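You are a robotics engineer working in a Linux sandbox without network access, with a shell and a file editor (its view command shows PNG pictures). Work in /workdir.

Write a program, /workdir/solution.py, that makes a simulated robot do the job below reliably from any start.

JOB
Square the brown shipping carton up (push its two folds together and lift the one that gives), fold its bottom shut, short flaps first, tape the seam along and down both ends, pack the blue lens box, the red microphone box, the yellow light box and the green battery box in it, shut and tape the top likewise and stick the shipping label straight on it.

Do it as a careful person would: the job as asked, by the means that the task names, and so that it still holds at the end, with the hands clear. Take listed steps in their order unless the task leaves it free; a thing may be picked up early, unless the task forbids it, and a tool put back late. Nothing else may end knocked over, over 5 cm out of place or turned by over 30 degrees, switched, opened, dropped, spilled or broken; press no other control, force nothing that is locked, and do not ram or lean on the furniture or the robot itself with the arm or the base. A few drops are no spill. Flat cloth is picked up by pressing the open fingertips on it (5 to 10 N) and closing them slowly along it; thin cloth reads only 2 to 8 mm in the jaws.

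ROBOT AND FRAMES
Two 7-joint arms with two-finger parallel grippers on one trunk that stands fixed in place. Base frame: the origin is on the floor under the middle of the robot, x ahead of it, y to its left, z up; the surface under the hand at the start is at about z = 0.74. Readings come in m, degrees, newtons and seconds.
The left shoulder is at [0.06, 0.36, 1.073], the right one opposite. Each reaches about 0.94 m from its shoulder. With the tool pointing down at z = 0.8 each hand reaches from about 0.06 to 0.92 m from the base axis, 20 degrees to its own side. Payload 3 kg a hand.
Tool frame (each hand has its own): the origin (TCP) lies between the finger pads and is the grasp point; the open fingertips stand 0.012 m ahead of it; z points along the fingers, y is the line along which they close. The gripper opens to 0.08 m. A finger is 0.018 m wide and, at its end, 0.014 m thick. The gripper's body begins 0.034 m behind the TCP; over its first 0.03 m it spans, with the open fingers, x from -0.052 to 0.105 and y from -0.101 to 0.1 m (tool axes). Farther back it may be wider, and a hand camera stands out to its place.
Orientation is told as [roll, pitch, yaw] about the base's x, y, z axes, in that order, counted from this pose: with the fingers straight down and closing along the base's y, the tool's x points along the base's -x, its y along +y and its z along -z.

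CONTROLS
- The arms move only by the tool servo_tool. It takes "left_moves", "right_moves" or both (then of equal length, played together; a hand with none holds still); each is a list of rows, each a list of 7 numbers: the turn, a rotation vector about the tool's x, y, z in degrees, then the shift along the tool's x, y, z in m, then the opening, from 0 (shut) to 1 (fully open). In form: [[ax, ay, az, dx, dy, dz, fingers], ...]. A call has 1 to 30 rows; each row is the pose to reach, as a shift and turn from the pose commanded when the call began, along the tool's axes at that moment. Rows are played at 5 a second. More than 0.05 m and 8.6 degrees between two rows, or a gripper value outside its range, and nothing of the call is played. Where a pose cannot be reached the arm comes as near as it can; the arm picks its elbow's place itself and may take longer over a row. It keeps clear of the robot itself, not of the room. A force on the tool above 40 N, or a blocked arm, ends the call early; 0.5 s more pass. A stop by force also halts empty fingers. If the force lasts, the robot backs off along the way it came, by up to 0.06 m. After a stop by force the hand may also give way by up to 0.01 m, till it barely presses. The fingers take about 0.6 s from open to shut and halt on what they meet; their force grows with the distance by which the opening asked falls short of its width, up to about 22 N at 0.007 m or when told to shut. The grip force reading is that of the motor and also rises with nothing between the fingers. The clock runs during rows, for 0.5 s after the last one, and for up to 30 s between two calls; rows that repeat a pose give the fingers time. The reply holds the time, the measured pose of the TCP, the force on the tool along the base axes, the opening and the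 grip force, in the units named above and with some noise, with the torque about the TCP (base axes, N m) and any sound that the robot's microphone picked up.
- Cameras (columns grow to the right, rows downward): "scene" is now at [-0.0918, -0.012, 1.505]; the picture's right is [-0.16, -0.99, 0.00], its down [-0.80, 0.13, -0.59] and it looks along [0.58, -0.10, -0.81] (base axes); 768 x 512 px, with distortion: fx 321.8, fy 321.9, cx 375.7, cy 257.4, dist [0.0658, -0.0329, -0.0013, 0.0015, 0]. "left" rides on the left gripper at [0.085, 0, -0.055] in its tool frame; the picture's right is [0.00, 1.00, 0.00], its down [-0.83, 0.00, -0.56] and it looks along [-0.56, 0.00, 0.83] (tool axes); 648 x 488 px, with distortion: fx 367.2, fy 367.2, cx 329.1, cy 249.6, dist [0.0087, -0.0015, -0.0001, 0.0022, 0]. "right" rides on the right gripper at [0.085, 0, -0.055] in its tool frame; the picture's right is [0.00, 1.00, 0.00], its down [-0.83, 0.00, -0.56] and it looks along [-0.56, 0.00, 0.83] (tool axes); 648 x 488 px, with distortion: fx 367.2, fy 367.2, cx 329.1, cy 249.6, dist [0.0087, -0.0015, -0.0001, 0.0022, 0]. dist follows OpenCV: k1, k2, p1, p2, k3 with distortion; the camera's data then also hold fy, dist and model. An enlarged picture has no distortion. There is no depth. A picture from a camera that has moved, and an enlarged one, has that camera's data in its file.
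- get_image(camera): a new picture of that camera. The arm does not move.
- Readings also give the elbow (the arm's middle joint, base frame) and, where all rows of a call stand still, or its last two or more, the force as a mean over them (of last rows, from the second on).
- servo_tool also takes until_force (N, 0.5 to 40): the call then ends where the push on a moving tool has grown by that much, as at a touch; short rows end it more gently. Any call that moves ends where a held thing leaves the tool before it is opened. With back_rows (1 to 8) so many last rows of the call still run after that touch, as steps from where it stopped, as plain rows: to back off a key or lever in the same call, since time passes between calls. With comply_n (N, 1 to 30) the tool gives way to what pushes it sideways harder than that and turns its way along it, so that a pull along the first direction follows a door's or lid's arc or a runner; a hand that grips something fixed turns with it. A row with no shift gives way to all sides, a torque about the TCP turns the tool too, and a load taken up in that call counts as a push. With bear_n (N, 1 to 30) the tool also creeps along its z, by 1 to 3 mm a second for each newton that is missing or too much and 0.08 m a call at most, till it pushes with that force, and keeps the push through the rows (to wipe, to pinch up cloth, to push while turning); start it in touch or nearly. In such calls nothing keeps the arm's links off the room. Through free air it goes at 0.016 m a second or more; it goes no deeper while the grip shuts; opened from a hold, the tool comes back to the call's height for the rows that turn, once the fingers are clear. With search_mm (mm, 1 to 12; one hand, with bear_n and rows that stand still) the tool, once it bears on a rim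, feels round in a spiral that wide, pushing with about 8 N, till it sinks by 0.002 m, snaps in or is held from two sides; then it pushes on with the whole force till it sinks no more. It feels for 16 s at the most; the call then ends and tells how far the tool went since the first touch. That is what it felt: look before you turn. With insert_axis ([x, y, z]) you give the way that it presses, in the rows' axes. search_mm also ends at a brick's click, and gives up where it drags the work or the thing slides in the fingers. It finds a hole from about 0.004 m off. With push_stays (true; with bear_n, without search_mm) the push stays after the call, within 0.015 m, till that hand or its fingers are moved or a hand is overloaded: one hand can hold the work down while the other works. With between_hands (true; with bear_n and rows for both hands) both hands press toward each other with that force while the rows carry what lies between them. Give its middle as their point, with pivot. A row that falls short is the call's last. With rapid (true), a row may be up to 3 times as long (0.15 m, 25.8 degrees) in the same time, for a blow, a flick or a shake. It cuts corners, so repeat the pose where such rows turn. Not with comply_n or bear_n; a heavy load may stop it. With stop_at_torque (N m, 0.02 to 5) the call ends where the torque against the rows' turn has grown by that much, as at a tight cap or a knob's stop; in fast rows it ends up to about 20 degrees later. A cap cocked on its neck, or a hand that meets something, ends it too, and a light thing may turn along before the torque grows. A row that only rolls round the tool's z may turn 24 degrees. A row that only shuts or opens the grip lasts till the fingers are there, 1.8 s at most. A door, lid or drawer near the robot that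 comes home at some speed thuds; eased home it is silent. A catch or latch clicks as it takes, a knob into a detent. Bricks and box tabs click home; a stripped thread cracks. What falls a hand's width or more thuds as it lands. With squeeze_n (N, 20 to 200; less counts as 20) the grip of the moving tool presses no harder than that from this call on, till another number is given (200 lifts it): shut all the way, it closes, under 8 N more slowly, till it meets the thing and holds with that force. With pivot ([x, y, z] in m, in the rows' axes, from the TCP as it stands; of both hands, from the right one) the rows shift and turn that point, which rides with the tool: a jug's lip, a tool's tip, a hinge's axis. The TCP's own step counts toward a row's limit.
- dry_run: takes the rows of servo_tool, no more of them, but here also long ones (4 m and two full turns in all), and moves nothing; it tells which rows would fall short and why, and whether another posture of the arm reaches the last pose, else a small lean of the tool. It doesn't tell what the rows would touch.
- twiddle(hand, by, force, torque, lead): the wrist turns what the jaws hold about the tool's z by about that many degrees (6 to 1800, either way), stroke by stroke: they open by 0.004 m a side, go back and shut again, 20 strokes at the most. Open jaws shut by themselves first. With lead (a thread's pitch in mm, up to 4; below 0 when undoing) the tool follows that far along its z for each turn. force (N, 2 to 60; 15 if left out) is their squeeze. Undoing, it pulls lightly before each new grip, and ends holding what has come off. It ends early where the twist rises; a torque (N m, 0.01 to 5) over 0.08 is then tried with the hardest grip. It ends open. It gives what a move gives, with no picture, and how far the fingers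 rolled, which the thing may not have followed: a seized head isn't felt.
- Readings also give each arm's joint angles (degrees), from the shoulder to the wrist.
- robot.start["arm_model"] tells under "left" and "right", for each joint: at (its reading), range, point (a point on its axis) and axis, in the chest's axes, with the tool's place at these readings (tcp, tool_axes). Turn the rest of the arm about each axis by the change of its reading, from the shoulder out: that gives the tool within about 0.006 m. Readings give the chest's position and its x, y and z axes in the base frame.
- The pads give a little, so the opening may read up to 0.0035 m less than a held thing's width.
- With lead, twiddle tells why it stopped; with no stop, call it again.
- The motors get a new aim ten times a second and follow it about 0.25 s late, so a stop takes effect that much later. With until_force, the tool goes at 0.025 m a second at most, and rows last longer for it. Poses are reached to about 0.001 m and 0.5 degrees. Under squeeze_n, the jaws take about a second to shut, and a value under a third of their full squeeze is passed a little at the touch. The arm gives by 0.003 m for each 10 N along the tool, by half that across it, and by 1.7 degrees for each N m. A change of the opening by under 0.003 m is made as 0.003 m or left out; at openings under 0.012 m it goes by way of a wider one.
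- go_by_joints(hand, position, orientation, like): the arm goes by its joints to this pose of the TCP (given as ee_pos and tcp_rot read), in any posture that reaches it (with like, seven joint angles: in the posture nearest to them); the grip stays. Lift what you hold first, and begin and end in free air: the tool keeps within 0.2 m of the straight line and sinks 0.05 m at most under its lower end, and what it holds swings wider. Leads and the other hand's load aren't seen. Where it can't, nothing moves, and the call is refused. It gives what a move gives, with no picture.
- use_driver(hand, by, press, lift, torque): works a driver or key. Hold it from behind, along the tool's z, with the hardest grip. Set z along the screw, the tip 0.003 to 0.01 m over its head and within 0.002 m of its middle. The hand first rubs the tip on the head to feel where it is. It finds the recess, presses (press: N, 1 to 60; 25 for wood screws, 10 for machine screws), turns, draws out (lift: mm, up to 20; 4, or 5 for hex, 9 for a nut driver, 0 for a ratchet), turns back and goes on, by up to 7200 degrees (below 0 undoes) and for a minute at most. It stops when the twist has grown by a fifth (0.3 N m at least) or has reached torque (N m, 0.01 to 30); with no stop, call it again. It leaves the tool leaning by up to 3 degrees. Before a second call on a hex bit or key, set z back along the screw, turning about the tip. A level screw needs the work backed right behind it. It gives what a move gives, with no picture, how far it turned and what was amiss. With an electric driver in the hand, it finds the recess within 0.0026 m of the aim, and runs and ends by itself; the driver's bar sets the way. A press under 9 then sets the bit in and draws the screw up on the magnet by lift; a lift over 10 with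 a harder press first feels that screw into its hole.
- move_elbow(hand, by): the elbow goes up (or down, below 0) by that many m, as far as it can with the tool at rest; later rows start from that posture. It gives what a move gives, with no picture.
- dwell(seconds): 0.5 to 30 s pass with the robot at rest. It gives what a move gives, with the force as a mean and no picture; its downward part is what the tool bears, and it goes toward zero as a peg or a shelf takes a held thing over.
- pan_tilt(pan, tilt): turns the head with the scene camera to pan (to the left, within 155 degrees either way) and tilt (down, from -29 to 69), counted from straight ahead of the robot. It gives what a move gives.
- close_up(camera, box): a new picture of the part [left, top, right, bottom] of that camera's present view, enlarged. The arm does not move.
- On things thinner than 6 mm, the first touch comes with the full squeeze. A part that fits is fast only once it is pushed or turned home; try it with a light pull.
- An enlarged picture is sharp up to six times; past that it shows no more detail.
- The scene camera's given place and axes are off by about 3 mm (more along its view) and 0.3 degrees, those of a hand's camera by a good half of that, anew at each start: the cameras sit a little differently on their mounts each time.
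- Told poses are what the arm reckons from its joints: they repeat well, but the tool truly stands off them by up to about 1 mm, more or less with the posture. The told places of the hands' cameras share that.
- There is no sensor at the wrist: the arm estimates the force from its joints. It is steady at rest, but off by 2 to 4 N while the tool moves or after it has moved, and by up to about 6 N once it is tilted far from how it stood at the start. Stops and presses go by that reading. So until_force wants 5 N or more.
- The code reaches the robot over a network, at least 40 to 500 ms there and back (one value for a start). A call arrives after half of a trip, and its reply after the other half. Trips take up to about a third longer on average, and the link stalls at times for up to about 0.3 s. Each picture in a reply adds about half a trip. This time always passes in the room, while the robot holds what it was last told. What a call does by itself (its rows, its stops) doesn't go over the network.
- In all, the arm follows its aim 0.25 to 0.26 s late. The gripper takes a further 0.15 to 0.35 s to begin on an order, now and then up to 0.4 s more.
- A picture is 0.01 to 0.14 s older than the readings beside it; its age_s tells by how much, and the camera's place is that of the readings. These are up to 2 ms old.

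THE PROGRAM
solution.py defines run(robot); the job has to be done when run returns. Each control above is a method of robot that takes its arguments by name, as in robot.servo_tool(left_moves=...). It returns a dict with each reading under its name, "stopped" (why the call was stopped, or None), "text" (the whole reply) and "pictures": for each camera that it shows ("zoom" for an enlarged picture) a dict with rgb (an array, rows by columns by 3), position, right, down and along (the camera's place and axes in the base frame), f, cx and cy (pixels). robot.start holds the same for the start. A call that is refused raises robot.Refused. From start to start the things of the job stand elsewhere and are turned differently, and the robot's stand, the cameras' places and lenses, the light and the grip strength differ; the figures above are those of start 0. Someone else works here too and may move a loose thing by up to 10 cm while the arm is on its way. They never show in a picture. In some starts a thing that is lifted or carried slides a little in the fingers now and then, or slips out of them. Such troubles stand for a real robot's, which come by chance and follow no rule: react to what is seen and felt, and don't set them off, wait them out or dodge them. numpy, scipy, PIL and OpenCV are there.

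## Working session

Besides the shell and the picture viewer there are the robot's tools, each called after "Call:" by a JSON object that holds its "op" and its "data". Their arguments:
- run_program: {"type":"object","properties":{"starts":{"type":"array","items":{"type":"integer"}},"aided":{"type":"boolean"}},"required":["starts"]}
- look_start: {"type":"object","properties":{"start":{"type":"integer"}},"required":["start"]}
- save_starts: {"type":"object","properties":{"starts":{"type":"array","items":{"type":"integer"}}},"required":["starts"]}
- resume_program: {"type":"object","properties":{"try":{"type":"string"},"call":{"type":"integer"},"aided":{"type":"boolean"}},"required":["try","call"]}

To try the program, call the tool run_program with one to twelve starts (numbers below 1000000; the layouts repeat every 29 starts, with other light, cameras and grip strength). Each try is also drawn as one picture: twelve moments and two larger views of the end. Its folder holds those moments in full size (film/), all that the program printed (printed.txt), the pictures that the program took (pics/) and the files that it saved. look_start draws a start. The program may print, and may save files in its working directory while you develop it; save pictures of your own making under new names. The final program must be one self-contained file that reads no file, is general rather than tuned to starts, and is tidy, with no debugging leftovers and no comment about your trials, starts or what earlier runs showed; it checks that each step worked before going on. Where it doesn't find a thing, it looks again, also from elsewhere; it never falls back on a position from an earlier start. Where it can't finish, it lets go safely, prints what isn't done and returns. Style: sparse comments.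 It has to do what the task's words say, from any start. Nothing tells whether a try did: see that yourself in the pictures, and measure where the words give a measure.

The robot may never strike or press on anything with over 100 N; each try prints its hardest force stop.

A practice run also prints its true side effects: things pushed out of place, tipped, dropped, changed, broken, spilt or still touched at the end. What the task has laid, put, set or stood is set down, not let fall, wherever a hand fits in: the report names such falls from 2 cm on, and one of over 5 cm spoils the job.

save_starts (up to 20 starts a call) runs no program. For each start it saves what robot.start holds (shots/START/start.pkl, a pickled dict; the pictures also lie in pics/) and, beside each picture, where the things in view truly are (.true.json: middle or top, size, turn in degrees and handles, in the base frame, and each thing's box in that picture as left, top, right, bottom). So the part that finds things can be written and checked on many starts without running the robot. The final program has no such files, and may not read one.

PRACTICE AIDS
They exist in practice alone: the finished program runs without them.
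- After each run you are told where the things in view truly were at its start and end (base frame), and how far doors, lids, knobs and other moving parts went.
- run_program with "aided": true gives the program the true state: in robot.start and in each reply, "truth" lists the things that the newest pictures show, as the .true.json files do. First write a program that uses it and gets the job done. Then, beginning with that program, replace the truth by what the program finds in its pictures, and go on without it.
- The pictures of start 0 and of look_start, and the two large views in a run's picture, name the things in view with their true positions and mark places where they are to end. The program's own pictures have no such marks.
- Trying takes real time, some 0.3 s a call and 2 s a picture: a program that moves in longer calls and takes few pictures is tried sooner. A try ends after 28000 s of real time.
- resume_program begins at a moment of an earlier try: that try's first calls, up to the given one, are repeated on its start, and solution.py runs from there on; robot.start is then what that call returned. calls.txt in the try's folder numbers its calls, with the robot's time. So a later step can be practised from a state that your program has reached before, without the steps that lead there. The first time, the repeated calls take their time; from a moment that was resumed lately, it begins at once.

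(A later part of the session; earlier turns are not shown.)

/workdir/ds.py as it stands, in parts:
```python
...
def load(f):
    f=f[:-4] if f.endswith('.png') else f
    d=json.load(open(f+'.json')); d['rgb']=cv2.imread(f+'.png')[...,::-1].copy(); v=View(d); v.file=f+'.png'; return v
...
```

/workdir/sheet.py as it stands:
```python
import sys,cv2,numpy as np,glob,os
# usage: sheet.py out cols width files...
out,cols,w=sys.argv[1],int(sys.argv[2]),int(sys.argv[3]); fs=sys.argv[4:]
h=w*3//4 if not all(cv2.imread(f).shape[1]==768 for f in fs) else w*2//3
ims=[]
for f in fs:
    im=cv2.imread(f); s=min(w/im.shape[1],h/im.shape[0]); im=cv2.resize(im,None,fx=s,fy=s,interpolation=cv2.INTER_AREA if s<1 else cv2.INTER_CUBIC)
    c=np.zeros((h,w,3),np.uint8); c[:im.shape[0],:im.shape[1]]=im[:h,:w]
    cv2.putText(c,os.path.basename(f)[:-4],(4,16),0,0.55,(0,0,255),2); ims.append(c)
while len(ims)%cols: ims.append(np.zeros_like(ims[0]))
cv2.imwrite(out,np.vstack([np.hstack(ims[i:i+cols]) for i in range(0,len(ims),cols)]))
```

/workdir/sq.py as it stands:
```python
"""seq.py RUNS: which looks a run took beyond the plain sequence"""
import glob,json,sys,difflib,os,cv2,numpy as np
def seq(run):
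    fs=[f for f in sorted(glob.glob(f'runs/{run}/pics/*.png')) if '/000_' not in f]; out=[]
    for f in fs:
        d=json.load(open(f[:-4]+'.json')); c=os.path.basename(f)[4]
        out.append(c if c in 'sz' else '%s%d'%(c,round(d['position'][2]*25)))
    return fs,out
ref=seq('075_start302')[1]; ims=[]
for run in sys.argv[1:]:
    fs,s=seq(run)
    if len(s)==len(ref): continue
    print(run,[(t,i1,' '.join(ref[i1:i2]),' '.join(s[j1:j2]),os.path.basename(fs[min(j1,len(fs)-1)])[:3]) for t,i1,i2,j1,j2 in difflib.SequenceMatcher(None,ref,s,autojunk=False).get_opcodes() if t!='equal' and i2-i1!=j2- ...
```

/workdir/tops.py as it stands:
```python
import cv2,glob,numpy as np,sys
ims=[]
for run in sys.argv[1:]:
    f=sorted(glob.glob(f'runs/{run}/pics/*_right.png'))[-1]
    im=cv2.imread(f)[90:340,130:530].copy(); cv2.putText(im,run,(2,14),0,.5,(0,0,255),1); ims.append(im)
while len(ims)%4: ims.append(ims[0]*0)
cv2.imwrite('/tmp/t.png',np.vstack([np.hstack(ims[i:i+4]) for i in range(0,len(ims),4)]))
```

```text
truly, at the start (base frame, m): brown shipping carton middle [0.457, 0.182, 0.742], turned -81.0 degrees; blue lens box middle [0.558, 0.487, 0.766], turned -86.0 degrees; brown shipping carton inside top [0.413, 0.175, 0.823], turned -81.0 degrees; red microphone box middle [0.532, 0.399, 0.76], turned -2.0 degrees; yellow light box middle [0.425, 0.489, 0.759], turned 3.0 degrees; green battery box middle [0.408, 0.399, 0.758], turned -5.0 degrees; shipping label middle [0.55, -0.297, 0.825], turned -90.0 degrees; carton leaflet middle [0.79, 0.056, 0.873], turned -89.0 degrees; brown shipping carton back top flap middle [0.572, 0.038, 0.751], turned to 0.0 degrees (shut 90.0, open 0.0); brown shipping carton back wall middle [0.481, 0.024, 0.751], turned to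 178.0 degrees (shut 90.0, open 0.0); shallow goods tray middle [0.48, 0.445, 0.747], turned -90.0 degrees; red tape gun middle [0.49, -0.173, 0.779], turned 0.0 degrees; brown shipping carton front top flap middle [0.547, 0.196, 0.742], turned to 0.0 degrees (shut 90.0, open 0.0); brown shipping carton left top flap middle [0.539, 0.225, 0.748], turned to 0.0 degrees (shut 90.0, open 0.0); brown shipping carton back bottom flap middle [0.391, 0.01, 0.751], turned to 0.0 degrees (shut 90.0, open 0.0); brown shipping carton left wall middle [0.453, 0.212, 0.748], turned to 2.0 degrees (shut 90.0, open 0.0)
truly, at the end (base frame, m): brown shipping carton middle [0.476, 0.154, 0.792], turned 0.0 degrees; blue lens box middle [0.409, 0.084, 0.769], turned 176.0 degrees; brown shipping carton inside top [0.476, 0.072, 0.748], turned 0.0 degrees; red microphone box middle [0.487, 0.071, 0.759], turned -89.0 degrees; yellow light box middle [0.483, 0.102, 0.79], turned -89.0 degrees; green battery box middle [0.483, 0.034, 0.789], turned 1.0 degrees; shipping label middle [0.452, 0.033, 0.845], turned -90.0 degrees; brown shipping carton back top flap middle [0.48, 0.031, 0.843], turned to 90.0 degrees (shut 90.0, open 0.0); brown shipping carton front top flap middle [0.476, 0.113, 0.843], turned to 90.0 degrees (shut 90.0, open 0.0); red tape gun middle [0.492, -0.174, 0.779], turned 0.0 degrees; brown shipping carton back wall middle [0.48, -0.009, 0.792], turned to 91.2 degrees (shut 90.0, open 0.0); brown shipping carton right top flap middle [0.549, 0.072, 0.839], turned to 89.7 degrees (shut 90.0, open 0.0); brown shipping carton left top flap middle [0.407, 0.073, 0.839], turned to 89.7 degrees (shut 90.0, open 0.0); packing tool board middle [0.49, -0.235, 0.745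], turned -90.0 degrees; label feeder middle [0.576, -0.297, 0.787], turned -90.0 degrees; brown shipping carton right wall middle [0.59, 0.073, 0.792], turned to 88.8 degrees (shut 90.0, open 0.0)
truly, parts that move: brown shipping carton back top flap turns from 90 (shut) to 0 (open) degrees: 0 at the start, -83.2 to 90.3 on the way, 90 at the end; brown shipping carton back wall turns from 90 (shut) to 0 (open) degrees: 178 at the start, 45 to 178 on the way, 91.2 at the end; brown shipping carton front top flap turns from 90 (shut) to 0 (open) degrees: 0 at the start, -83.7 to 90.1 on the way, 90 at the end; brown shipping carton left top flap turns from 90 (shut) to 0 (open) degrees: 0 at the start, 0 to 112.4 on the way, 89.7 at the end; brown shipping carton back bottom flap turns from 90 (shut) to 0 (open) degrees: 0 at the start, 0 to 90.3 on the way, 90 at the end; brown shipping carton left wall turns from 90 (shut) to 0 (open) degrees: 2 at the start, 2 to 135 on the way, 88.8 at the end; brown shipping carton right wall turns from 90 (shut) to 0 (open) degrees: 2 at the start, 2 to 135 on the way, 88.8 at the end; brown shipping carton right top flap turns from 90 (shut) to 0 (open) degrees: -0 at the start, -0 to 112.3 on the way, 89.7 at the end
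The carton is packed, taped and labelled.

start 356: the program ran to its end; ended at 622 s after 331 calls; force stops 0; side effects: none; picture: runs/102_start356/film.png
truly, at the start (base frame, m): brown shipping carton middle [0.442, 0.21, 0.742], turned -87.0 degrees; blue lens box middle [0.519, 0.481, 0.766], turned -86.0 degrees; brown shipping carton inside top [0.398, 0.208, 0.823], turned -87.0 degrees; red microphone box middle [0.493, 0.393, 0.76], turned -2.0 degrees; yellow light box middle [0.386, 0.482, 0.759], turned 3.0 degrees; green battery box middle [0.369, 0.392, 0.758], turned -5.0 degrees; shipping label middle [0.516, -0.303, 0.825], turned -90.0 degrees; brown shipping carton back top flap middle [0.541, 0.055, 0.751], turned to 0.0 degrees (shut 90.0, open 0.0); shallow goods tray middle [0.441, 0.438, 0.747], turned -90.0 degrees; brown shipping carton back wall middle [0.45, 0.051, 0.751], turned to 178.0 degrees (shut 90.0, open 0.0); carton leaflet middle [0.809, 0.187, 0.873], turned -95.0 degrees; red tape gun middle [0.454, -0.179, 0.779], turned 0.0 degrees; brown shipping carton front top flap middle [0.533, 0.215, 0.742], turned to 0.0 degrees (shut 90.0, open 0.0); brown shipping carton left top flap middle [0.528, 0.244, 0.748], turned to 0.0 degrees (shut 90.0, open 0.0); brown shipping carton back bottom flap middle [0.358, 0.046, 0.751], turned to 0.0 degrees (shut 90.0, open 0.0); brown shipping carton left wall middle [0.441, 0.24, 0.748], turned to 2.0 degrees (shut 90.0, open 0.0)
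truly, at the end (base frame, m): brown shipping carton middle [0.48, 0.148, 0.792], turned 0.0 degrees; blue lens box middle [0.41, 0.078, 0.769], turned 178.0 degrees; brown shipping carton inside top [0.481, 0.067, 0.748], turned 0.0 degrees; red microphone box middle [0.487, 0.066, 0.759], turned -88.0 degrees; yellow light box middle [0.484, 0.098, 0.79], turned -88.0 degrees; green battery box middle [0.484, 0.029, 0.789], turned 2.0 degrees; shipping label middle [0.457, 0.026, 0.845], turned -90.0 degrees; brown shipping carton front top flap middle [0.481, 0.108, 0.843], turned to 90.2 degrees (shut 90.0, open 0.0); brown shipping carton back top flap middle [0.485, 0.026, 0.843], turned to 90.1 degrees (shut 90.0, open 0.0); red tape gun middle [0.459, -0.178, 0.779], turned 0.0 degrees; brown shipping carton back wall middle [0.485, -0.015, 0.792], turned to 91.3 degrees (shut 90.0, open 0.0); brown shipping carton right top flap middle [0.554, 0.066, 0.839], turned to 89.9 degrees (shut 90.0, open 0.0); brown shipping carton left top flap middle [0.412, 0.067, 0.839], turned to 89.9 degrees (shut 90.0, open 0.0); label feeder middle [0.542, -0.303, 0.787], turned -89.0 degrees; packing tool board middle [0.456, -0.242, 0.745], turned -90.0 degrees; brown shipping carton right wall middle [0.595, 0.067, 0.792], turned to 88.7 degrees (shut 90.0, open 0.0)
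truly, parts that move: brown shipping carton back top flap turns from 90 (shut) to 0 (open) degrees: 0 at the start, -83.3 to 90.3 on the way, 90.1 at the end; brown shipping carton back wall turns from 90 (shut) to 0 (open) degrees: 178 at the start, 45 to 178 on the way, 91.3 at the end; brown shipping carton front top flap turns from 90 (shut) to 0 (open) degrees: 0 at the start, -83.8 to 90.3 on the way, 90.2 at the end; brown shipping carton left top flap turns from 90 (shut) to 0 (open) degrees: 0 at the start, 0 to 111.1 on the way, 89.9 at the end; brown shipping carton back bottom flap turns from 90 (shut) to 0 (open) degrees: 0 at the start, 0 to 90.3 on the way, 90 at the end; brown shipping carton left wall turns from 90 (shut) to 0 (open) degrees: 2 at the start, 2 to 135 on the way, 88.7 at the end; brown shipping carton left bottom flap turns from 90 (shut) to 0 (open) degrees: 0 at the start, 0 to 172 on the way, 89.7 at the end; brown shipping carton right wall turns from 90 (shut) to 0 (open) degrees: 2 at the start, 2 to 135 on the way, 88.7 at the end
The carton is packed, taped and labelled.

start 357: the program ran to its end; ended at 744 s after 341 calls; force stops 0; side effects: none; picture: runs/102_start357/film.png
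truly, at the start (base frame, m): brown shipping carton middle [0.566, 0.099, 0.742], turned -81.0 degrees; blue lens box middle [0.643, 0.375, 0.766], turned -90.0 degrees; brown shipping carton inside top [0.522, 0.092, 0.823], turned -81.0 degrees; red microphone box middle [0.611, 0.289, 0.76], turned -6.0 degrees; yellow light box middle [0.51, 0.386, 0.759], turned -1.0 degrees; green battery box middle [0.488, 0.297, 0.758], turned -9.0 degrees; shipping label middle [0.584, -0.407, 0.825], turned -94.0 degrees; brown shipping carton back bottom flap middle [0.499, -0.073, 0.751], turned to 0.0 degrees (shut 90.0, open 0.0); brown shipping carton front bottom flap middle [0.475, 0.085, 0.742], turned to 0.0 degrees (shut 90.0, open 0.0); brown shipping carton back wall middle [0.589, -0.059, 0.751], turned to 178.0 degrees (shut 90.0, open 0.0); brown shipping carton left bottom flap middle [0.475, 0.115, 0.748], turned to 0.0 degrees (shut 90.0, open 0.0); shallow goods tray middle [0.562, 0.338, 0.747], turned -94.0 degrees; red tape gun middle [0.532, -0.279, 0.779], turned -4.0 degrees; brown shipping carton left wall middle [0.561, 0.128, 0.748], turned to 2.0 degrees (shut 90.0, open 0.0); brown shipping carton back top flap middle [0.68, -0.046, 0.751], turned to 0.0 degrees (shut 90.0, open 0.0); brown shipping carton front top flap middle [0.656, 0.112, 0.742], turned to 0.0 degrees (shut 90.0, open 0.0)
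truly, at the end (base frame, m): brown shipping carton middle [0.549, 0.122, 0.792], turned 0.0 degrees; blue lens box middle [0.478, 0.051, 0.769], turned 177.0 degrees; brown shipping carton inside top [0.549, 0.04, 0.748], turned 0.0 degrees; red microphone box middle [0.555, 0.038, 0.759], turned -89.0 degrees; yellow light box middle [0.552, 0.07, 0.79], turned -89.0 degrees; green battery box middle [0.552, -0.002, 0.789], turned 0.0 degrees; shipping label middle [0.524, 0.001, 0.845], turned -90.0 degrees; brown shipping carton front top flap middle [0.549, 0.081, 0.843], turned to 90.2 degrees (shut 90.0, open 0.0); brown shipping carton back top flap middle [0.552, -0.001, 0.843], turned to 90.1 degrees (shut 90.0, open 0.0); brown shipping carton back wall middle [0.552, -0.042, 0.792], turned to 91.3 degrees (shut 90.0, open 0.0); brown shipping carton right top flap middle [0.622, 0.039, 0.839], turned to 89.9 degrees (shut 90.0, open 0.0); brown shipping carton left top flap middle [0.479, 0.041, 0.839], turned to 89.9 degrees (shut 90.0, open 0.0); red tape gun middle [0.535, -0.28, 0.779], turned -4.0 degrees; shallow goods tray middle [0.562, 0.338, 0.747], turned -94.0 degrees; brown shipping carton right wall middle [0.662, 0.039, 0.792], turned to 88.7 degrees (shut 90.0, open 0.0); brown shipping carton left wall middle [0.439, 0.04, 0.792], turned to 88.7 degrees (shut 90.0, open 0.0)
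truly, parts that move: brown shipping carton back bottom flap turns from 90 (shut) to 0 (open) degrees: 0 at the start, 0 to 90.4 on the way, 90 at the end; brown shipping carton front bottom flap turns from 90 (shut) to 0 (open) degrees: 0 at the start, 0 to 90.4 on the way, 90 at the end; brown shipping carton back wall turns from 90 (shut) to 0 (open) degrees: 178 at the start, 45 to 178 on the way, 91.3 at the end; brown shipping carton left bottom flap turns from 90 (shut) to 0 (open) degrees: 0 at the start, 0 to 172 on the way, 89.7 at the end; brown shipping carton left wall turns from 90 (shut) to 0 (open) degrees: 2 at the start, 2 to 135 on the way, 88.7 at the end; brown shipping carton back top flap turns from 90 (shut) to 0 (open) degrees: 0 at the start, -83.8 to 90.3 on the way, 90.1 at the end; brown shipping carton front top flap turns from 90 (shut) to 0 (open) degrees: 0 at the start, -82.8 to 90.3 on the way, 90.2 at the end; brown shipping carton right bottom flap turns from 90 (shut) to 0 (open) degrees: -0 at the start, -0 to 172 on the way, 89.7 at the end
The carton is packed, taped and labelled.

start 358: the program ran to its end; ended at 770 s after 345 calls; force stops 0; side effects: none; picture: runs/102_start358/film.png
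truly, at the start (base frame, m): brown shipping carton middle [0.466, 0.022, 0.742], turned -113.0 degrees; blue lens box middle [0.519, 0.322, 0.766], turned -86.0 degrees; brown shipping carton inside top [0.425, 0.04, 0.823], turned -113.0 degrees; red microphone box middle [0.493, 0.233, 0.76], turned -2.0 degrees; yellow light box middle [0.386, 0.323, 0.759], turned 3.0 degrees; green battery box middle [0.369, 0.233, 0.758], turned -5.0 degrees; shipping label middle [0.512, -0.462, 0.825], turned -90.0 degrees; brown shipping carton back top flap middle [0.486, -0.161, 0.751], turned to 0.0 degrees (shut 90.0, open 0.0); shallow goods tray middle [0.441, 0.279, 0.747], turned -90.0 degrees; brown shipping carton back wall middle [0.402, -0.124, 0.751], turned to 178.0 degrees (shut 90.0, open 0.0); red tape gun middle [0.451, -0.338, 0.779], turned 0.0 degrees; brown shipping carton front top flap middle [0.549, -0.014, 0.742], turned to 0.0 degrees (shut 90.0, open 0.0); brown shipping carton left top flap middle [0.558, 0.015, 0.748], turned to 0.0 degrees (shut 90.0, open 0.0); brown shipping carton back bottom flap middle [0.318, -0.088, 0.751], turned to 0.0 degrees (shut 90.0, open 0.0); brown shipping carton left wall middle [0.478, 0.05, 0.748], turned to 2.0 degrees (shut 90.0, open 0.0); lilac t-shirt middle [0.768, 0.607, 0.784], its own corners (two of the hem, then the upper outer ends) [[0.862, 0.615, 0.743], [0.758, 0.588, 0.742], [0.849, 0.736, 0.752], [0.837, 0.548, 0.741]], the middle of its top edge [0.658, 0.639, 0.744], 12% lying open
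truly, at the end (base frame, m): brown shipping carton middle [0.499, 0.138, 0.792], turned 0.0 degrees; blue lens box middle [0.428, 0.068, 0.769], turned 176.0 degrees; brown shipping carton inside top [0.498, 0.056, 0.748], turned 0.0 degrees; red microphone box middle [0.506, 0.054, 0.759], turned -91.0 degrees; yellow light box middle [0.504, 0.086, 0.79], turned -90.0 degrees; green battery box middle [0.501, 0.015, 0.789], turned -1.0 degrees; shipping label middle [0.473, 0.016, 0.845], turned -91.0 degrees; brown shipping carton back top flap middle [0.501, 0.015, 0.843], turned to 90.1 degrees (shut 90.0, open 0.0); brown shipping carton front top flap middle [0.498, 0.097, 0.843], turned to 90.2 degrees (shut 90.0, open 0.0); brown shipping carton back wall middle [0.5, -0.026, 0.792], turned to 91.1 degrees (shut 90.0, open 0.0); brown shipping carton right top flap middle [0.571, 0.055, 0.839], turned to 89.9 degrees (shut 90.0, open 0.0); brown shipping carton left top flap middle [0.428, 0.057, 0.839], turned to 89.9 degrees (shut 90.0, open 0.0); shallow goods tray middle [0.441, 0.279, 0.747], turned -90.0 degrees; brown shipping carton right wall middle [0.611, 0.055, 0.792], turned to 88.9 degrees (shut 90.0, open 0.0); red tape gun middle [0.455, -0.34, 0.779], turned 1.0 degrees; brown shipping carton back bottom flap middle [0.501, 0.015, 0.742], turned to 90.0 degrees (shut 90.0, open 0.0)
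truly, parts that move: brown shipping carton back top flap turns from 90 (shut) to 0 (open) degrees: 0 at the start, -83.5 to 90.3 on the way, 90.1 at the end; brown shipping carton back wall turns from 90 (shut) to 0 (open) degrees: 178 at the start, 45 to 178 on the way, 91.1 at the end; brown shipping carton front top flap turns from 90 (shut) to 0 (open) degrees: 0 at the start, -82.6 to 90.3 on the way, 90.2 at the end; brown shipping carton left top flap turns from 90 (shut) to 0 (open) degrees: 0 at the start, 0 to 109.5 on the way, 89.9 at the end; brown shipping carton back bottom flap turns from 90 (shut) to 0 (open) degrees: 0 at the start, -1.4 to 90.4 on the way, 90 at the end; brown shipping carton left wall turns from 90 (shut) to 0 (open) degrees: 2 at the start, 2 to 135 on the way, 88.9 at the end; brown shipping carton front bottom flap turns from 90 (shut) to 0 (open) degrees: 0 at the start, -1.5 to 90.4 on the way, 90 at the end; brown shipping carton right top flap turns from 90 (shut) to 0 (open) degrees: -0 at the start, -0 to 110.1 on the way, 89.9 at the end
The carton is packed, taped and labelled.
```

```bash
cd /workdir; cat > ends2.py <<'EOF'
import cv2,glob,numpy as np,sys,json
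rows=[]
for run in sys.argv[1:]:
    ims=[]
    for f in sorted(glob.glob(f'runs/{run}/pics/*.json')):
        if 'scene' in f or 'zoom' in f or 'true' in f: continue
        d=json.load(open(f)); z=d['position'][2]; al=d['along']
        if abs(abs(al[0])-.56)<.03 and abs(al[1])<.05 and abs(al[2]+.83)<.02 and min(abs(z-1.008),abs(z-1.087))<.004 and abs(d['position'][1])<.16:
            ims.append(cv2.resize(cv2.imread(f[:-5]+'.png')[110:230,250:410],(200,150),interpolation=cv2.INTER_CUBIC))
    n=len(ims); ims=(ims[-4:]+[np.zeros((150,200,3),np.uint8)]*4)[:4]; r=np.hstack(ims); cv2.putText(r,'%s (%d)'%(run,n),(2,14),0,.5,(0,0,255),1); rows.append(r)
rows+=[np.zeros_like(rows[0])]*(len(rows)%2); h=len(rows)//2
cv2.imwrite('/tmp/s.png',np.hstack([np.vstack(rows[:h]),np.vstack(rows[h:])]))
EOF
R=$(echo 102_start{366,348,349,350,351,352,353,354,355,356,357,358}); python3 ends2.py $R; python3 tops.py $R; python3 sq.py $R
```

```text
102_start366 [('insert', 9, '', 'l23', '040'), ('insert', 17, '', 'r25', '086'), ('insert', 49, '', 'r25', '297')]
102_start348 [('insert', 9, '', 'l24', '041'), ('insert', 17, '', 'r25', '090'), ('insert', 35, '', 's z l24 l23', '209'), ('insert', 49, '', 'r25', '304')]
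102_start349 [('replace', 8, 'r25', 'r26 l23', '026'), ('insert', 17, '', 'r25', '088'), ('insert', 49, '', 'r25', '295')]
102_start350 [('insert', 9, '', 'l23', '043'), ('insert', 17, '', 'r25', '088'), ('insert', 49, '', 'r25', '289')]
102_start351 [('insert', 9, '', 'l23', '042'), ('insert', 17, '', 'r25', '088'), ('insert', 49, '', 'r25', '288')]
102_start352 [('insert', 9, '', 'l24', '040'), ('insert', 17, '', 'r25', '089'), ('insert', 49, '', 'r25', '291')]
102_start353 [('replace', 8, 'r25', 'r26 l23', '027'), ('insert', 17, '', 'r25', '088'), ('insert', 41, '', 'l23 l22', '240'), ('insert', 48, '', 'r25', '294')]
102_start354 [('replace', 8, 'r25', 'r26 l24', '027'), ('insert', 17, '', 'r25', '089'), ('insert', 49, '', 'r25', '288')]
102_start355 [('insert', 9, '', 'l23', '039'), ('insert', 17, '', 'r25', '084'), ('insert', 41, '', 'l23 l22', '237'), ('insert', 48, '', 'r25', '293')]
102_start356 [('insert', 9, '', 'l24', '041'), ('insert', 17, '', 'r25', '087'), ('insert', 49, '', 'r25', '297')]
102_start357 [('insert', 9, '', 'l23', '045'), ('insert', 17, '', 'r25', '089'), ('insert', 42, '', 'r26 l23 l22 l26', '245'), ('insert', 48, '', 'r25', '304')]
102_start358 [('replace', 8, 'r25', 'r26 l23', '028'), ('insert', 17, '', 'r25', '089'), ('insert', 42, '', 'r26 l23 l22 l26', '249'), ('insert', 48, '', 'r25', '309')]
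```

View /tmp/s.png

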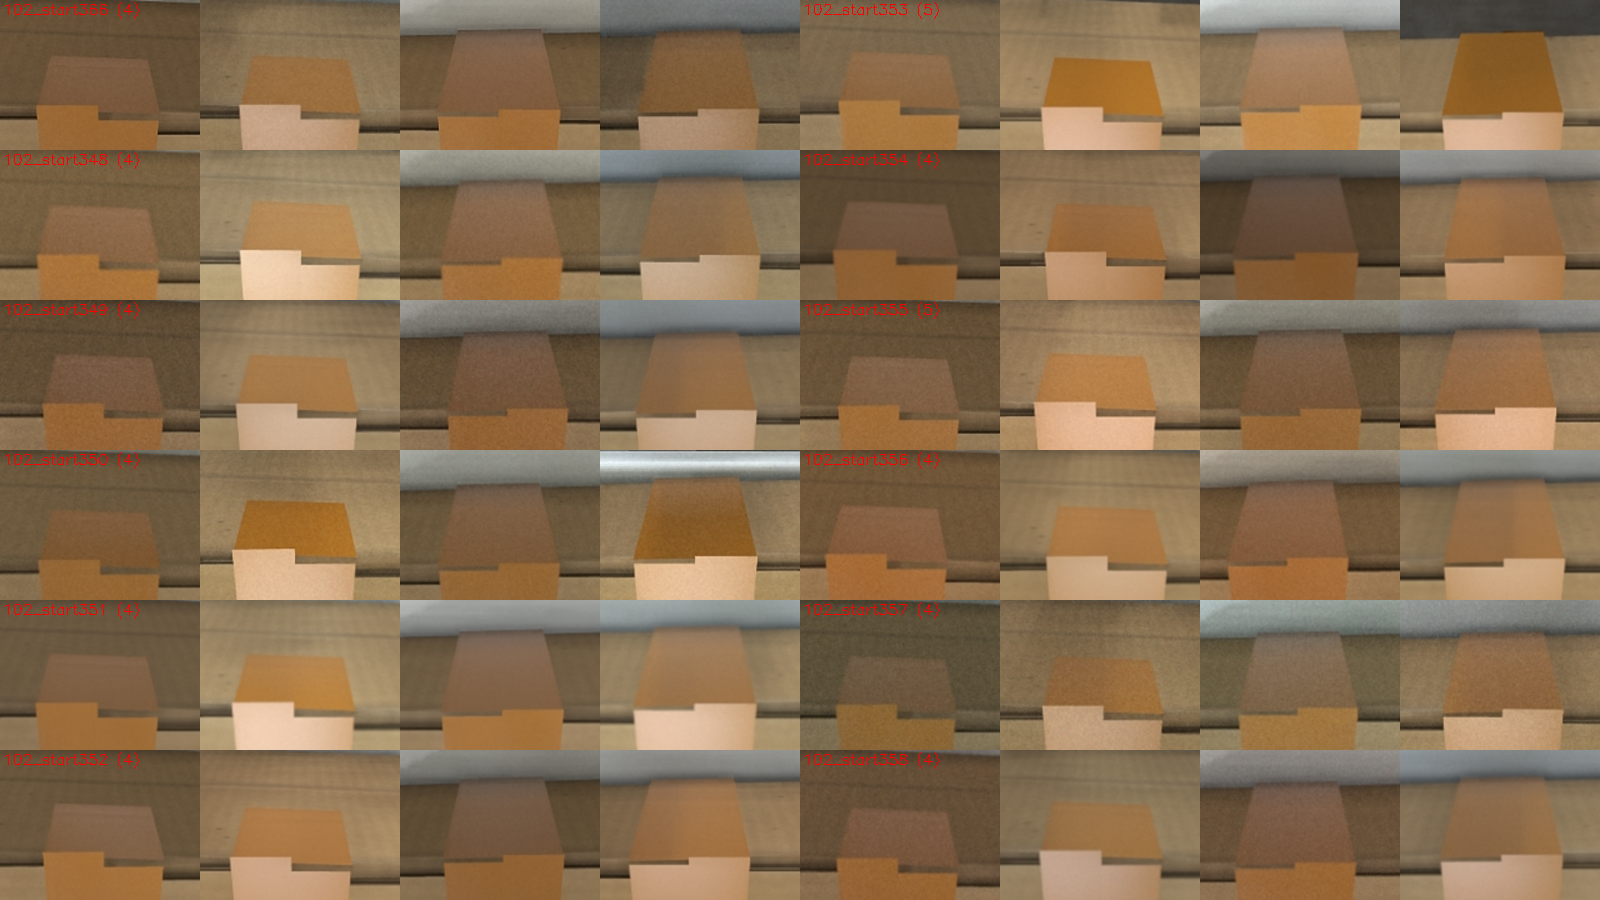

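View /tmp/t.png

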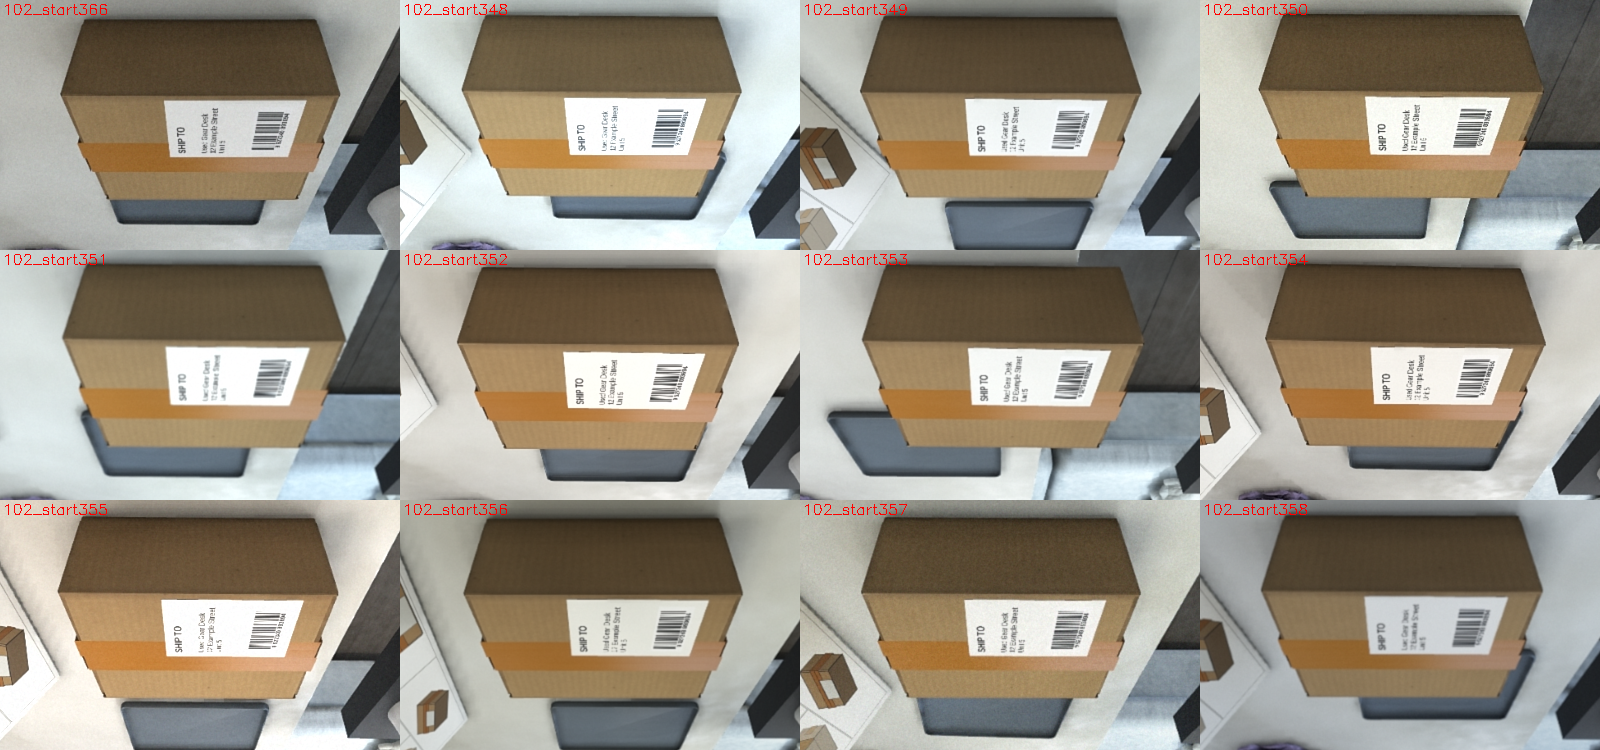

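```bash
cd /workdir; python3 - <<'EOF'
import glob,re
for r,(a,b) in ((348,(190,262)),(353,(222,258)),(355,(220,255)),(357,(225,268)),(358,(228,272))):
    L=[l.split() for l in open(f'runs/102_start{r}/calls.txt')]
    fs=[f.split('/')[-1][:-4] for f in sorted(glob.glob(f'runs/102_start{r}/pics/*.png')) if '/000_' not in f]
    i=0; out=[]; t0=0; k=0
    for l in L:
        t=float(l[1]); s=''
        if l[3] in('get_image','close_up'): s=fs[i]; i+=1; k=int(s[:3])
        if a<=k<=b: out.append(s or '%s%.1f'%('' if l[3][0]=='s' else l[3][0],t-t0))
        t0=t
    print(r,' '.join(out))
EOF
```

```text
348 198_left 0.9 2.9 1.2 203_left 1.4 205_left 3.4 3.4 p1.4 209_scene 210_zoom 4.0 212_left 1.4 214_left 2.9 2.0 1.3 1.8 3.2 2.2 4.5 2.0 3.4 225_left 1.3 3.1 1.2 229_left 1.5 231_left 3.0 2.1 1.2 1.8 3.3 2.3 3.2 2.0 3.1 242_left 0.9 2.3 1.2 247_left 1.4 249_left 2.9 2.1 1.2 1.8 3.4 2.2 3.3 2.0 4.0 260_left 2.1 g2.1
353 231_left 1.1 2.0 1.4 g1.5 236_left 1.5 238_left 1.8 240_left 1.5 242_left 3.0 2.1 1.3 1.9 2.9 2.3 3.3 1.9 3.3 253_left 2.2 g2.0 256_left 257_right 2.6 2.1 g1.4 2.1 g1.6 1.5 3.3 1.9 3.5 3.1 2.2 3.3 1.5 2.9 3.3 1.9 1.7 1.8
355 227_left 0.9 2.0 1.2 g1.5 233_left 1.3 235_left 1.6 237_left 1.3 239_left 3.0 2.0 1.1 1.9 2.7 g1.6 2.3 3.2 2.0 3.2 251_left 2.9 g1.3 254_left 255_right 2.5 2.0 g2.1 2.0 g2.3 1.4 3.2 2.0 4.2 3.0 2.9 3.2 2.2 3.0 3.2 1.8 2.2 1.8 g4.5
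357 228_left 1.4 2.2 1.4 232_left 1.7 234_left 3.3 2.4 1.5 2.9 1.0 2.0 1.9 g1.7 244_left 245_right 2.2 1.6 1.4 g1.9 250_left 1.6 252_left 3.3 2.2 1.4 2.0 2.9 g1.6 2.5 3.3 2.1 3.4 264_left 2.6 g1.9 267_left 268_right 2.7 2.3 2.2 g2.1 1.8 3.4 2.0 3.6 3.2 2.4 3.5 1.7 3.0 3.4 2.1 1.7 2.1 g1.6
358 232_left 1.4 2.4 1.6 236_left 1.8 238_left 3.4 2.3 1.5 1.8 2.3 1.1 2.1 2.0 248_left 249_right 2.3 1.9 1.5 g1.6 254_left 1.7 257_left 3.4 2.2 1.5 2.1 2.9 g1.5 2.5 3.5 2.4 3.5 269_left 2.7 g1.9 272_left
```

```bash
cd /workdir; p(){ echo runs/102_start$1/pics/$2.png; }; python3 sheet.py /tmp/a.png 6 300 $(p 348 203_left) $(p 348 205_left) $(p 348 210_zoom) $(p 348 214_left) $(p 348 225_left) $(p 348 260_left) $(p 353 236_left) $(p 353 238_left) $(p 353 253_left) $(p 355 233_left) $(p 355 235_left) $(p 355 251_left) $(p 357 234_left) $(p 357 250_left) $(p 357 264_left) $(p 358 238_left) $(p 358 254_left) $(p 358 269_left)
```

```text
(no output)
```

View /tmp/a.png

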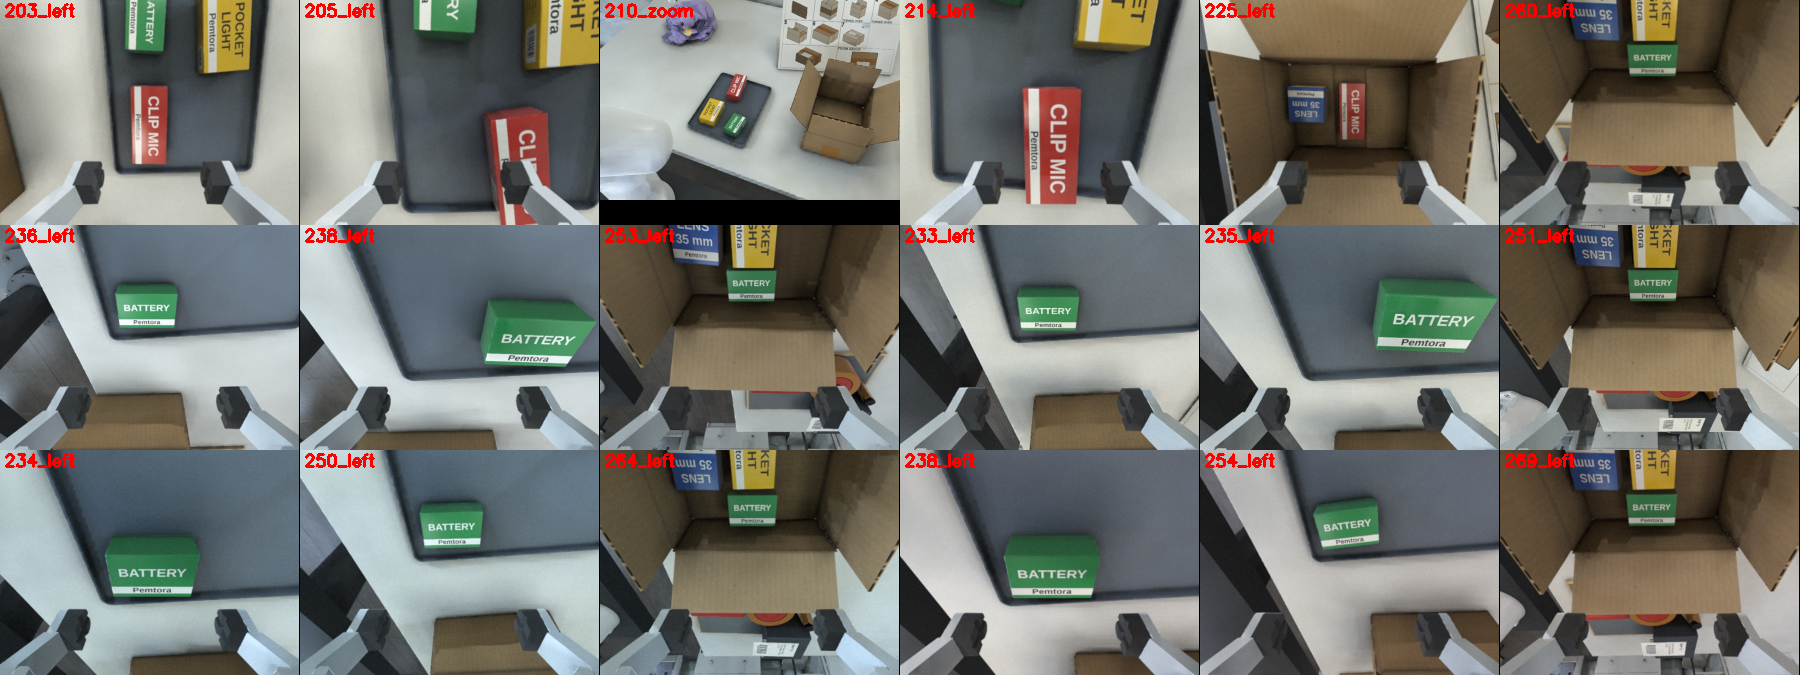

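Call:
{"op": "run_program", "data": {"starts": [2911,15179,51546,87043,132458,212325,290220,415328,547772,680245,812051,966680]}}

```text
start 2911: the program ran to its end; ended at 635 s after 327 calls; force stops 0; side effects: none; picture: runs/103_start2911/film.png
truly, at the start (base frame, m): brown shipping carton middle [0.458, 0.138, 0.742], turned -101.0 degrees; blue lens box middle [0.565, 0.414, 0.766], turned -87.0 degrees; brown shipping carton inside top [0.414, 0.147, 0.823], turned -101.0 degrees; red microphone box middle [0.538, 0.327, 0.76], turned -3.0 degrees; yellow light box middle [0.432, 0.418, 0.759], turned 2.0 degrees; green battery box middle [0.414, 0.328, 0.758], turned -6.0 degrees; shipping label middle [0.548, -0.37, 0.825], turned -91.0 degrees; brown shipping carton back top flap middle [0.518, -0.036, 0.751], turned to 0.0 degrees (shut 90.0, open 0.0); brown shipping carton back wall middle [0.428, -0.019, 0.751], turned to 178.0 degrees (shut 90.0, open 0.0); brown shipping carton front top flap middle [0.548, 0.121, 0.742], turned to 0.0 degrees (shut 90.0, open 0.0); brown shipping carton back bottom flap middle [0.338, -0.002, 0.751], turned to 0.0 degrees (shut 90.0, open 0.0); red tape gun middle [0.489, -0.245, 0.779], turned -1.0 degrees; brown shipping carton left top flap middle [0.55, 0.152, 0.748], turned to 0.0 degrees (shut 90.0, open 0.0); brown shipping carton left wall middle [0.464, 0.168, 0.748], turned to 2.0 degrees (shut 90.0, open 0.0); brown shipping carton front bottom flap middle [0.368, 0.155, 0.742], turned to 0.0 degrees (shut 90.0, open 0.0); shallow goods tray middle [0.487, 0.373, 0.747], turned -91.0 degrees
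truly, at the end (base frame, m): brown shipping carton middle [0.543, 0.124, 0.792], turned 0.0 degrees; blue lens box middle [0.471, 0.055, 0.769], turned 177.0 degrees; brown shipping carton inside top [0.542, 0.042, 0.748], turned 0.0 degrees; red microphone box middle [0.55, 0.042, 0.759], turned -89.0 degrees; yellow light box middle [0.546, 0.073, 0.79], turned -90.0 degrees; green battery box middle [0.545, 0.003, 0.789], turned 1.0 degrees; shipping label middle [0.518, 0.003, 0.845], turned -90.0 degrees; brown shipping carton back top flap middle [0.545, 0.001, 0.843], turned to 90.1 degrees (shut 90.0, open 0.0); brown shipping carton front top flap middle [0.543, 0.083, 0.843], turned to 90.2 degrees (shut 90.0, open 0.0); brown shipping carton back wall middle [0.545, -0.04, 0.792], turned to 91.2 degrees (shut 90.0, open 0.0); red tape gun middle [0.494, -0.244, 0.779], turned -1.0 degrees; brown shipping carton right top flap middle [0.615, 0.041, 0.839], turned to 89.9 degrees (shut 90.0, open 0.0); brown shipping carton left top flap middle [0.473, 0.043, 0.839], turned to 89.9 degrees (shut 90.0, open 0.0); brown shipping carton right wall middle [0.656, 0.042, 0.792], turned to 88.8 degrees (shut 90.0, open 0.0); brown shipping carton left wall middle [0.432, 0.042, 0.792], turned to 88.8 degrees (shut 90.0, open 0.0); brown shipping carton back bottom flap middle [0.545, 0.001, 0.742], turned to 90.0 degrees (shut 90.0, open 0.0)
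truly, parts that move: brown shipping carton back top flap turns from 90 (shut) to 0 (open) degrees: 0 at the start, -83.3 to 90.3 on the way, 90.1 at the end; brown shipping carton back wall turns from 90 (shut) to 0 (open) degrees: 178 at the start, 45 to 178 on the way, 91.2 at the end; brown shipping carton front top flap turns from 90 (shut) to 0 (open) degrees: 0 at the start, -83.5 to 90.3 on the way, 90.2 at the end; brown shipping carton back bottom flap turns from 90 (shut) to 0 (open) degrees: 0 at the start, 0 to 90.3 on the way, 90 at the end; brown shipping carton left top flap turns from 90 (shut) to 0 (open) degrees: 0 at the start, 0 to 112.5 on the way, 89.9 at the end; brown shipping carton left wall turns from 90 (shut) to 0 (open) degrees: 2 at the start, 2 to 135 on the way, 88.8 at the end; brown shipping carton front bottom flap turns from 90 (shut) to 0 (open) degrees: 0 at the start, 0 to 90.4 on the way, 90 at the end; brown shipping carton left bottom flap turns from 90 (shut) to 0 (open) degrees: 0 at the start, 0 to 172 on the way, 89.7 at the end
The carton is packed, taped and labelled.

start 15179: the program ran to its end; ended at 720 s after 330 calls; force stops 0; side effects: none; picture: runs/103_start15179/film.png
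truly, at the start (base frame, m): brown shipping carton middle [0.502, 0.12, 0.742], turned -91.0 degrees; blue lens box middle [0.609, 0.436, 0.766], turned -86.0 degrees; brown shipping carton inside top [0.458, 0.121, 0.823], turned -91.0 degrees; red microphone box middle [0.582, 0.348, 0.76], turned -2.0 degrees; yellow light box middle [0.476, 0.439, 0.759], turned 3.0 degrees; green battery box middle [0.458, 0.349, 0.758], turned -5.0 degrees; shipping label middle [0.594, -0.348, 0.825], turned -90.0 degrees; brown shipping carton back top flap middle [0.591, -0.042, 0.751], turned to 0.0 degrees (shut 90.0, open 0.0); shallow goods tray middle [0.531, 0.395, 0.747], turned -90.0 degrees; brown shipping carton back wall middle [0.499, -0.04, 0.751], turned to 178.0 degrees (shut 90.0, open 0.0); brown shipping carton front top flap middle [0.594, 0.118, 0.742], turned to 0.0 degrees (shut 90.0, open 0.0); carton leaflet middle [0.88, 0.057, 0.873], turned -109.0 degrees; brown shipping carton left top flap middle [0.59, 0.148, 0.748], turned to 0.0 degrees (shut 90.0, open 0.0); red tape gun middle [0.535, -0.223, 0.779], turned 0.0 degrees; brown shipping carton left wall middle [0.503, 0.15, 0.748], turned to 2.0 degrees (shut 90.0, open 0.0); brown shipping carton back bottom flap middle [0.408, -0.038, 0.751], turned to 0.0 degrees (shut 90.0, open 0.0)
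truly, at the end (base frame, m): brown shipping carton middle [0.526, 0.13, 0.792], turned 0.0 degrees; blue lens box middle [0.454, 0.061, 0.769], turned 177.0 degrees; brown shipping carton inside top [0.526, 0.048, 0.748], turned 0.0 degrees; red microphone box middle [0.532, 0.047, 0.759], turned -90.0 degrees; yellow light box middle [0.53, 0.079, 0.79], turned -91.0 degrees; green battery box middle [0.528, 0.008, 0.789], turned 0.0 degrees; shipping label middle [0.502, 0.009, 0.845], turned -91.0 degrees; brown shipping carton back top flap middle [0.528, 0.007, 0.843], turned to 90.1 degrees (shut 90.0, open 0.0); brown shipping carton front top flap middle [0.526, 0.089, 0.843], turned to 90.2 degrees (shut 90.0, open 0.0); brown shipping carton back wall middle [0.528, -0.034, 0.792], turned to 91.2 degrees (shut 90.0, open 0.0); red tape gun middle [0.538, -0.223, 0.779], turned -1.0 degrees; brown shipping carton right top flap middle [0.598, 0.047, 0.839], turned to 89.9 degrees (shut 90.0, open 0.0); brown shipping carton left top flap middle [0.456, 0.049, 0.839], turned to 89.9 degrees (shut 90.0, open 0.0); packing tool board middle [0.535, -0.285, 0.745], turned -90.0 degrees; brown shipping carton right wall middle [0.639, 0.047, 0.792], turned to 88.8 degrees (shut 90.0, open 0.0); brown shipping carton back bottom flap middle [0.528, 0.007, 0.742], turned to 90.0 degrees (shut 90.0, open 0.0)
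truly, parts that move: brown shipping carton back top flap turns from 90 (shut) to 0 (open) degrees: 0 at the start, -83.1 to 90.3 on the way, 90.1 at the end; brown shipping carton back wall turns from 90 (shut) to 0 (open) degrees: 178 at the start, 45 to 178 on the way, 91.2 at the end; brown shipping carton front top flap turns from 90 (shut) to 0 (open) degrees: 0 at the start, -83.1 to 90.3 on the way, 90.2 at the end; brown shipping carton left top flap turns from 90 (shut) to 0 (open) degrees: 0 at the start, 0 to 111 on the way, 89.9 at the end; brown shipping carton left wall turns from 90 (shut) to 0 (open) degrees: 2 at the start, 2 to 135 on the way, 88.8 at the end; brown shipping carton back bottom flap turns from 90 (shut) to 0 (open) degrees: 0 at the start, 0 to 90.4 on the way, 90 at the end; brown shipping carton right wall turns from 90 (shut) to 0 (open) degrees: 2 at the start, 2 to 135 on the way, 88.8 at the end; brown shipping carton left bottom flap turns from 90 (shut) to 0 (open) degrees: 0 at the start, 0 to 172 on the way, 89.7 at the end
The carton is packed, taped and labelled.

start 51546: the program ran to its end; ended at 931 s after 472 calls; force stops 0; side effects: none; picture: runs/103_start51546/film.png
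truly, at the start (base frame, m): brown shipping carton middle [0.639, 0.053, 0.742], turned -81.0 degrees; blue lens box middle [0.716, 0.364, 0.766], turned -86.0 degrees; brown shipping carton inside top [0.595, 0.047, 0.823], turned -81.0 degrees; red microphone box middle [0.689, 0.276, 0.76], turned -2.0 degrees; yellow light box middle [0.583, 0.367, 0.759], turned 3.0 degrees; green battery box middle [0.565, 0.277, 0.758], turned -5.0 degrees; shipping label middle [0.702, -0.42, 0.825], turned -90.0 degrees; brown shipping carton back bottom flap middle [0.573, -0.118, 0.751], turned to 0.0 degrees (shut 90.0, open 0.0); brown shipping carton back wall middle [0.663, -0.105, 0.751], turned to 178.0 degrees (shut 90.0, open 0.0); red tape gun middle [0.642, -0.295, 0.779], turned 0.0 degrees; brown shipping carton front bottom flap middle [0.549, 0.04, 0.742], turned to 0.0 degrees (shut 90.0, open 0.0); brown shipping carton left bottom flap middle [0.548, 0.07, 0.748], turned to 0.0 degrees (shut 90.0, open 0.0); shallow goods tray middle [0.638, 0.323, 0.747], turned -90.0 degrees; brown shipping carton back top flap middle [0.753, -0.091, 0.751], turned to 0.0 degrees (shut 90.0, open 0.0); brown shipping carton left wall middle [0.635, 0.083, 0.748], turned to 2.0 degrees (shut 90.0, open 0.0); packing tool board middle [0.642, -0.357, 0.745], turned -90.0 degrees
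truly, at the end (base frame, m): brown shipping carton middle [0.548, 0.122, 0.792], turned 0.0 degrees; yellow light box middle [0.56, 0.071, 0.79], turned -86.0 degrees; green battery box middle [0.565, 0.0, 0.789], turned 6.0 degrees; shipping label middle [0.702, -0.42, 0.825], turned -90.0 degrees
truly, parts that move: brown shipping carton back bottom flap turns from 90 (shut) to 0 (open) degrees: 0 at the start, 0 to 90.4 on the way, 90 at the end; brown shipping carton back wall turns from 90 (shut) to 0 (open) degrees: 178 at the start, 45 to 178 on the way, 91.2 at the end; brown shipping carton front bottom flap turns from 90 (shut) to 0 (open) degrees: 0 at the start, 0 to 90.4 on the way, 90 at the end; brown shipping carton left bottom flap turns from 90 (shut) to 0 (open) degrees: 0 at the start, 0 to 172 on the way, 89.7 at the end; brown shipping carton back top flap turns from 90 (shut) to 0 (open) degrees: 0 at the start, -83.1 to 86.9 on the way, 43 at the end; brown shipping carton left wall turns from 90 (shut) to 0 (open) degrees: 2 at the start, 2 to 135 on the way, 88.8 at the end; brown shipping carton right wall turns from 90 (shut) to 0 (open) degrees: 2 at the start, 2 to 135 on the way, 88.8 at the end; brown shipping carton right bottom flap turns from 90 (shut) to 0 (open) degrees: -0 at the start, -0 to 172 on the way, 89.7 at the end
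Stopped: the tape gun was not found. Not done: taping the top, laying the label on, pressing the label down.

start 87043: the program ran to its end; ended at 623 s after 322 calls; force stops 0; side effects: none; picture: runs/103_start87043/film.png
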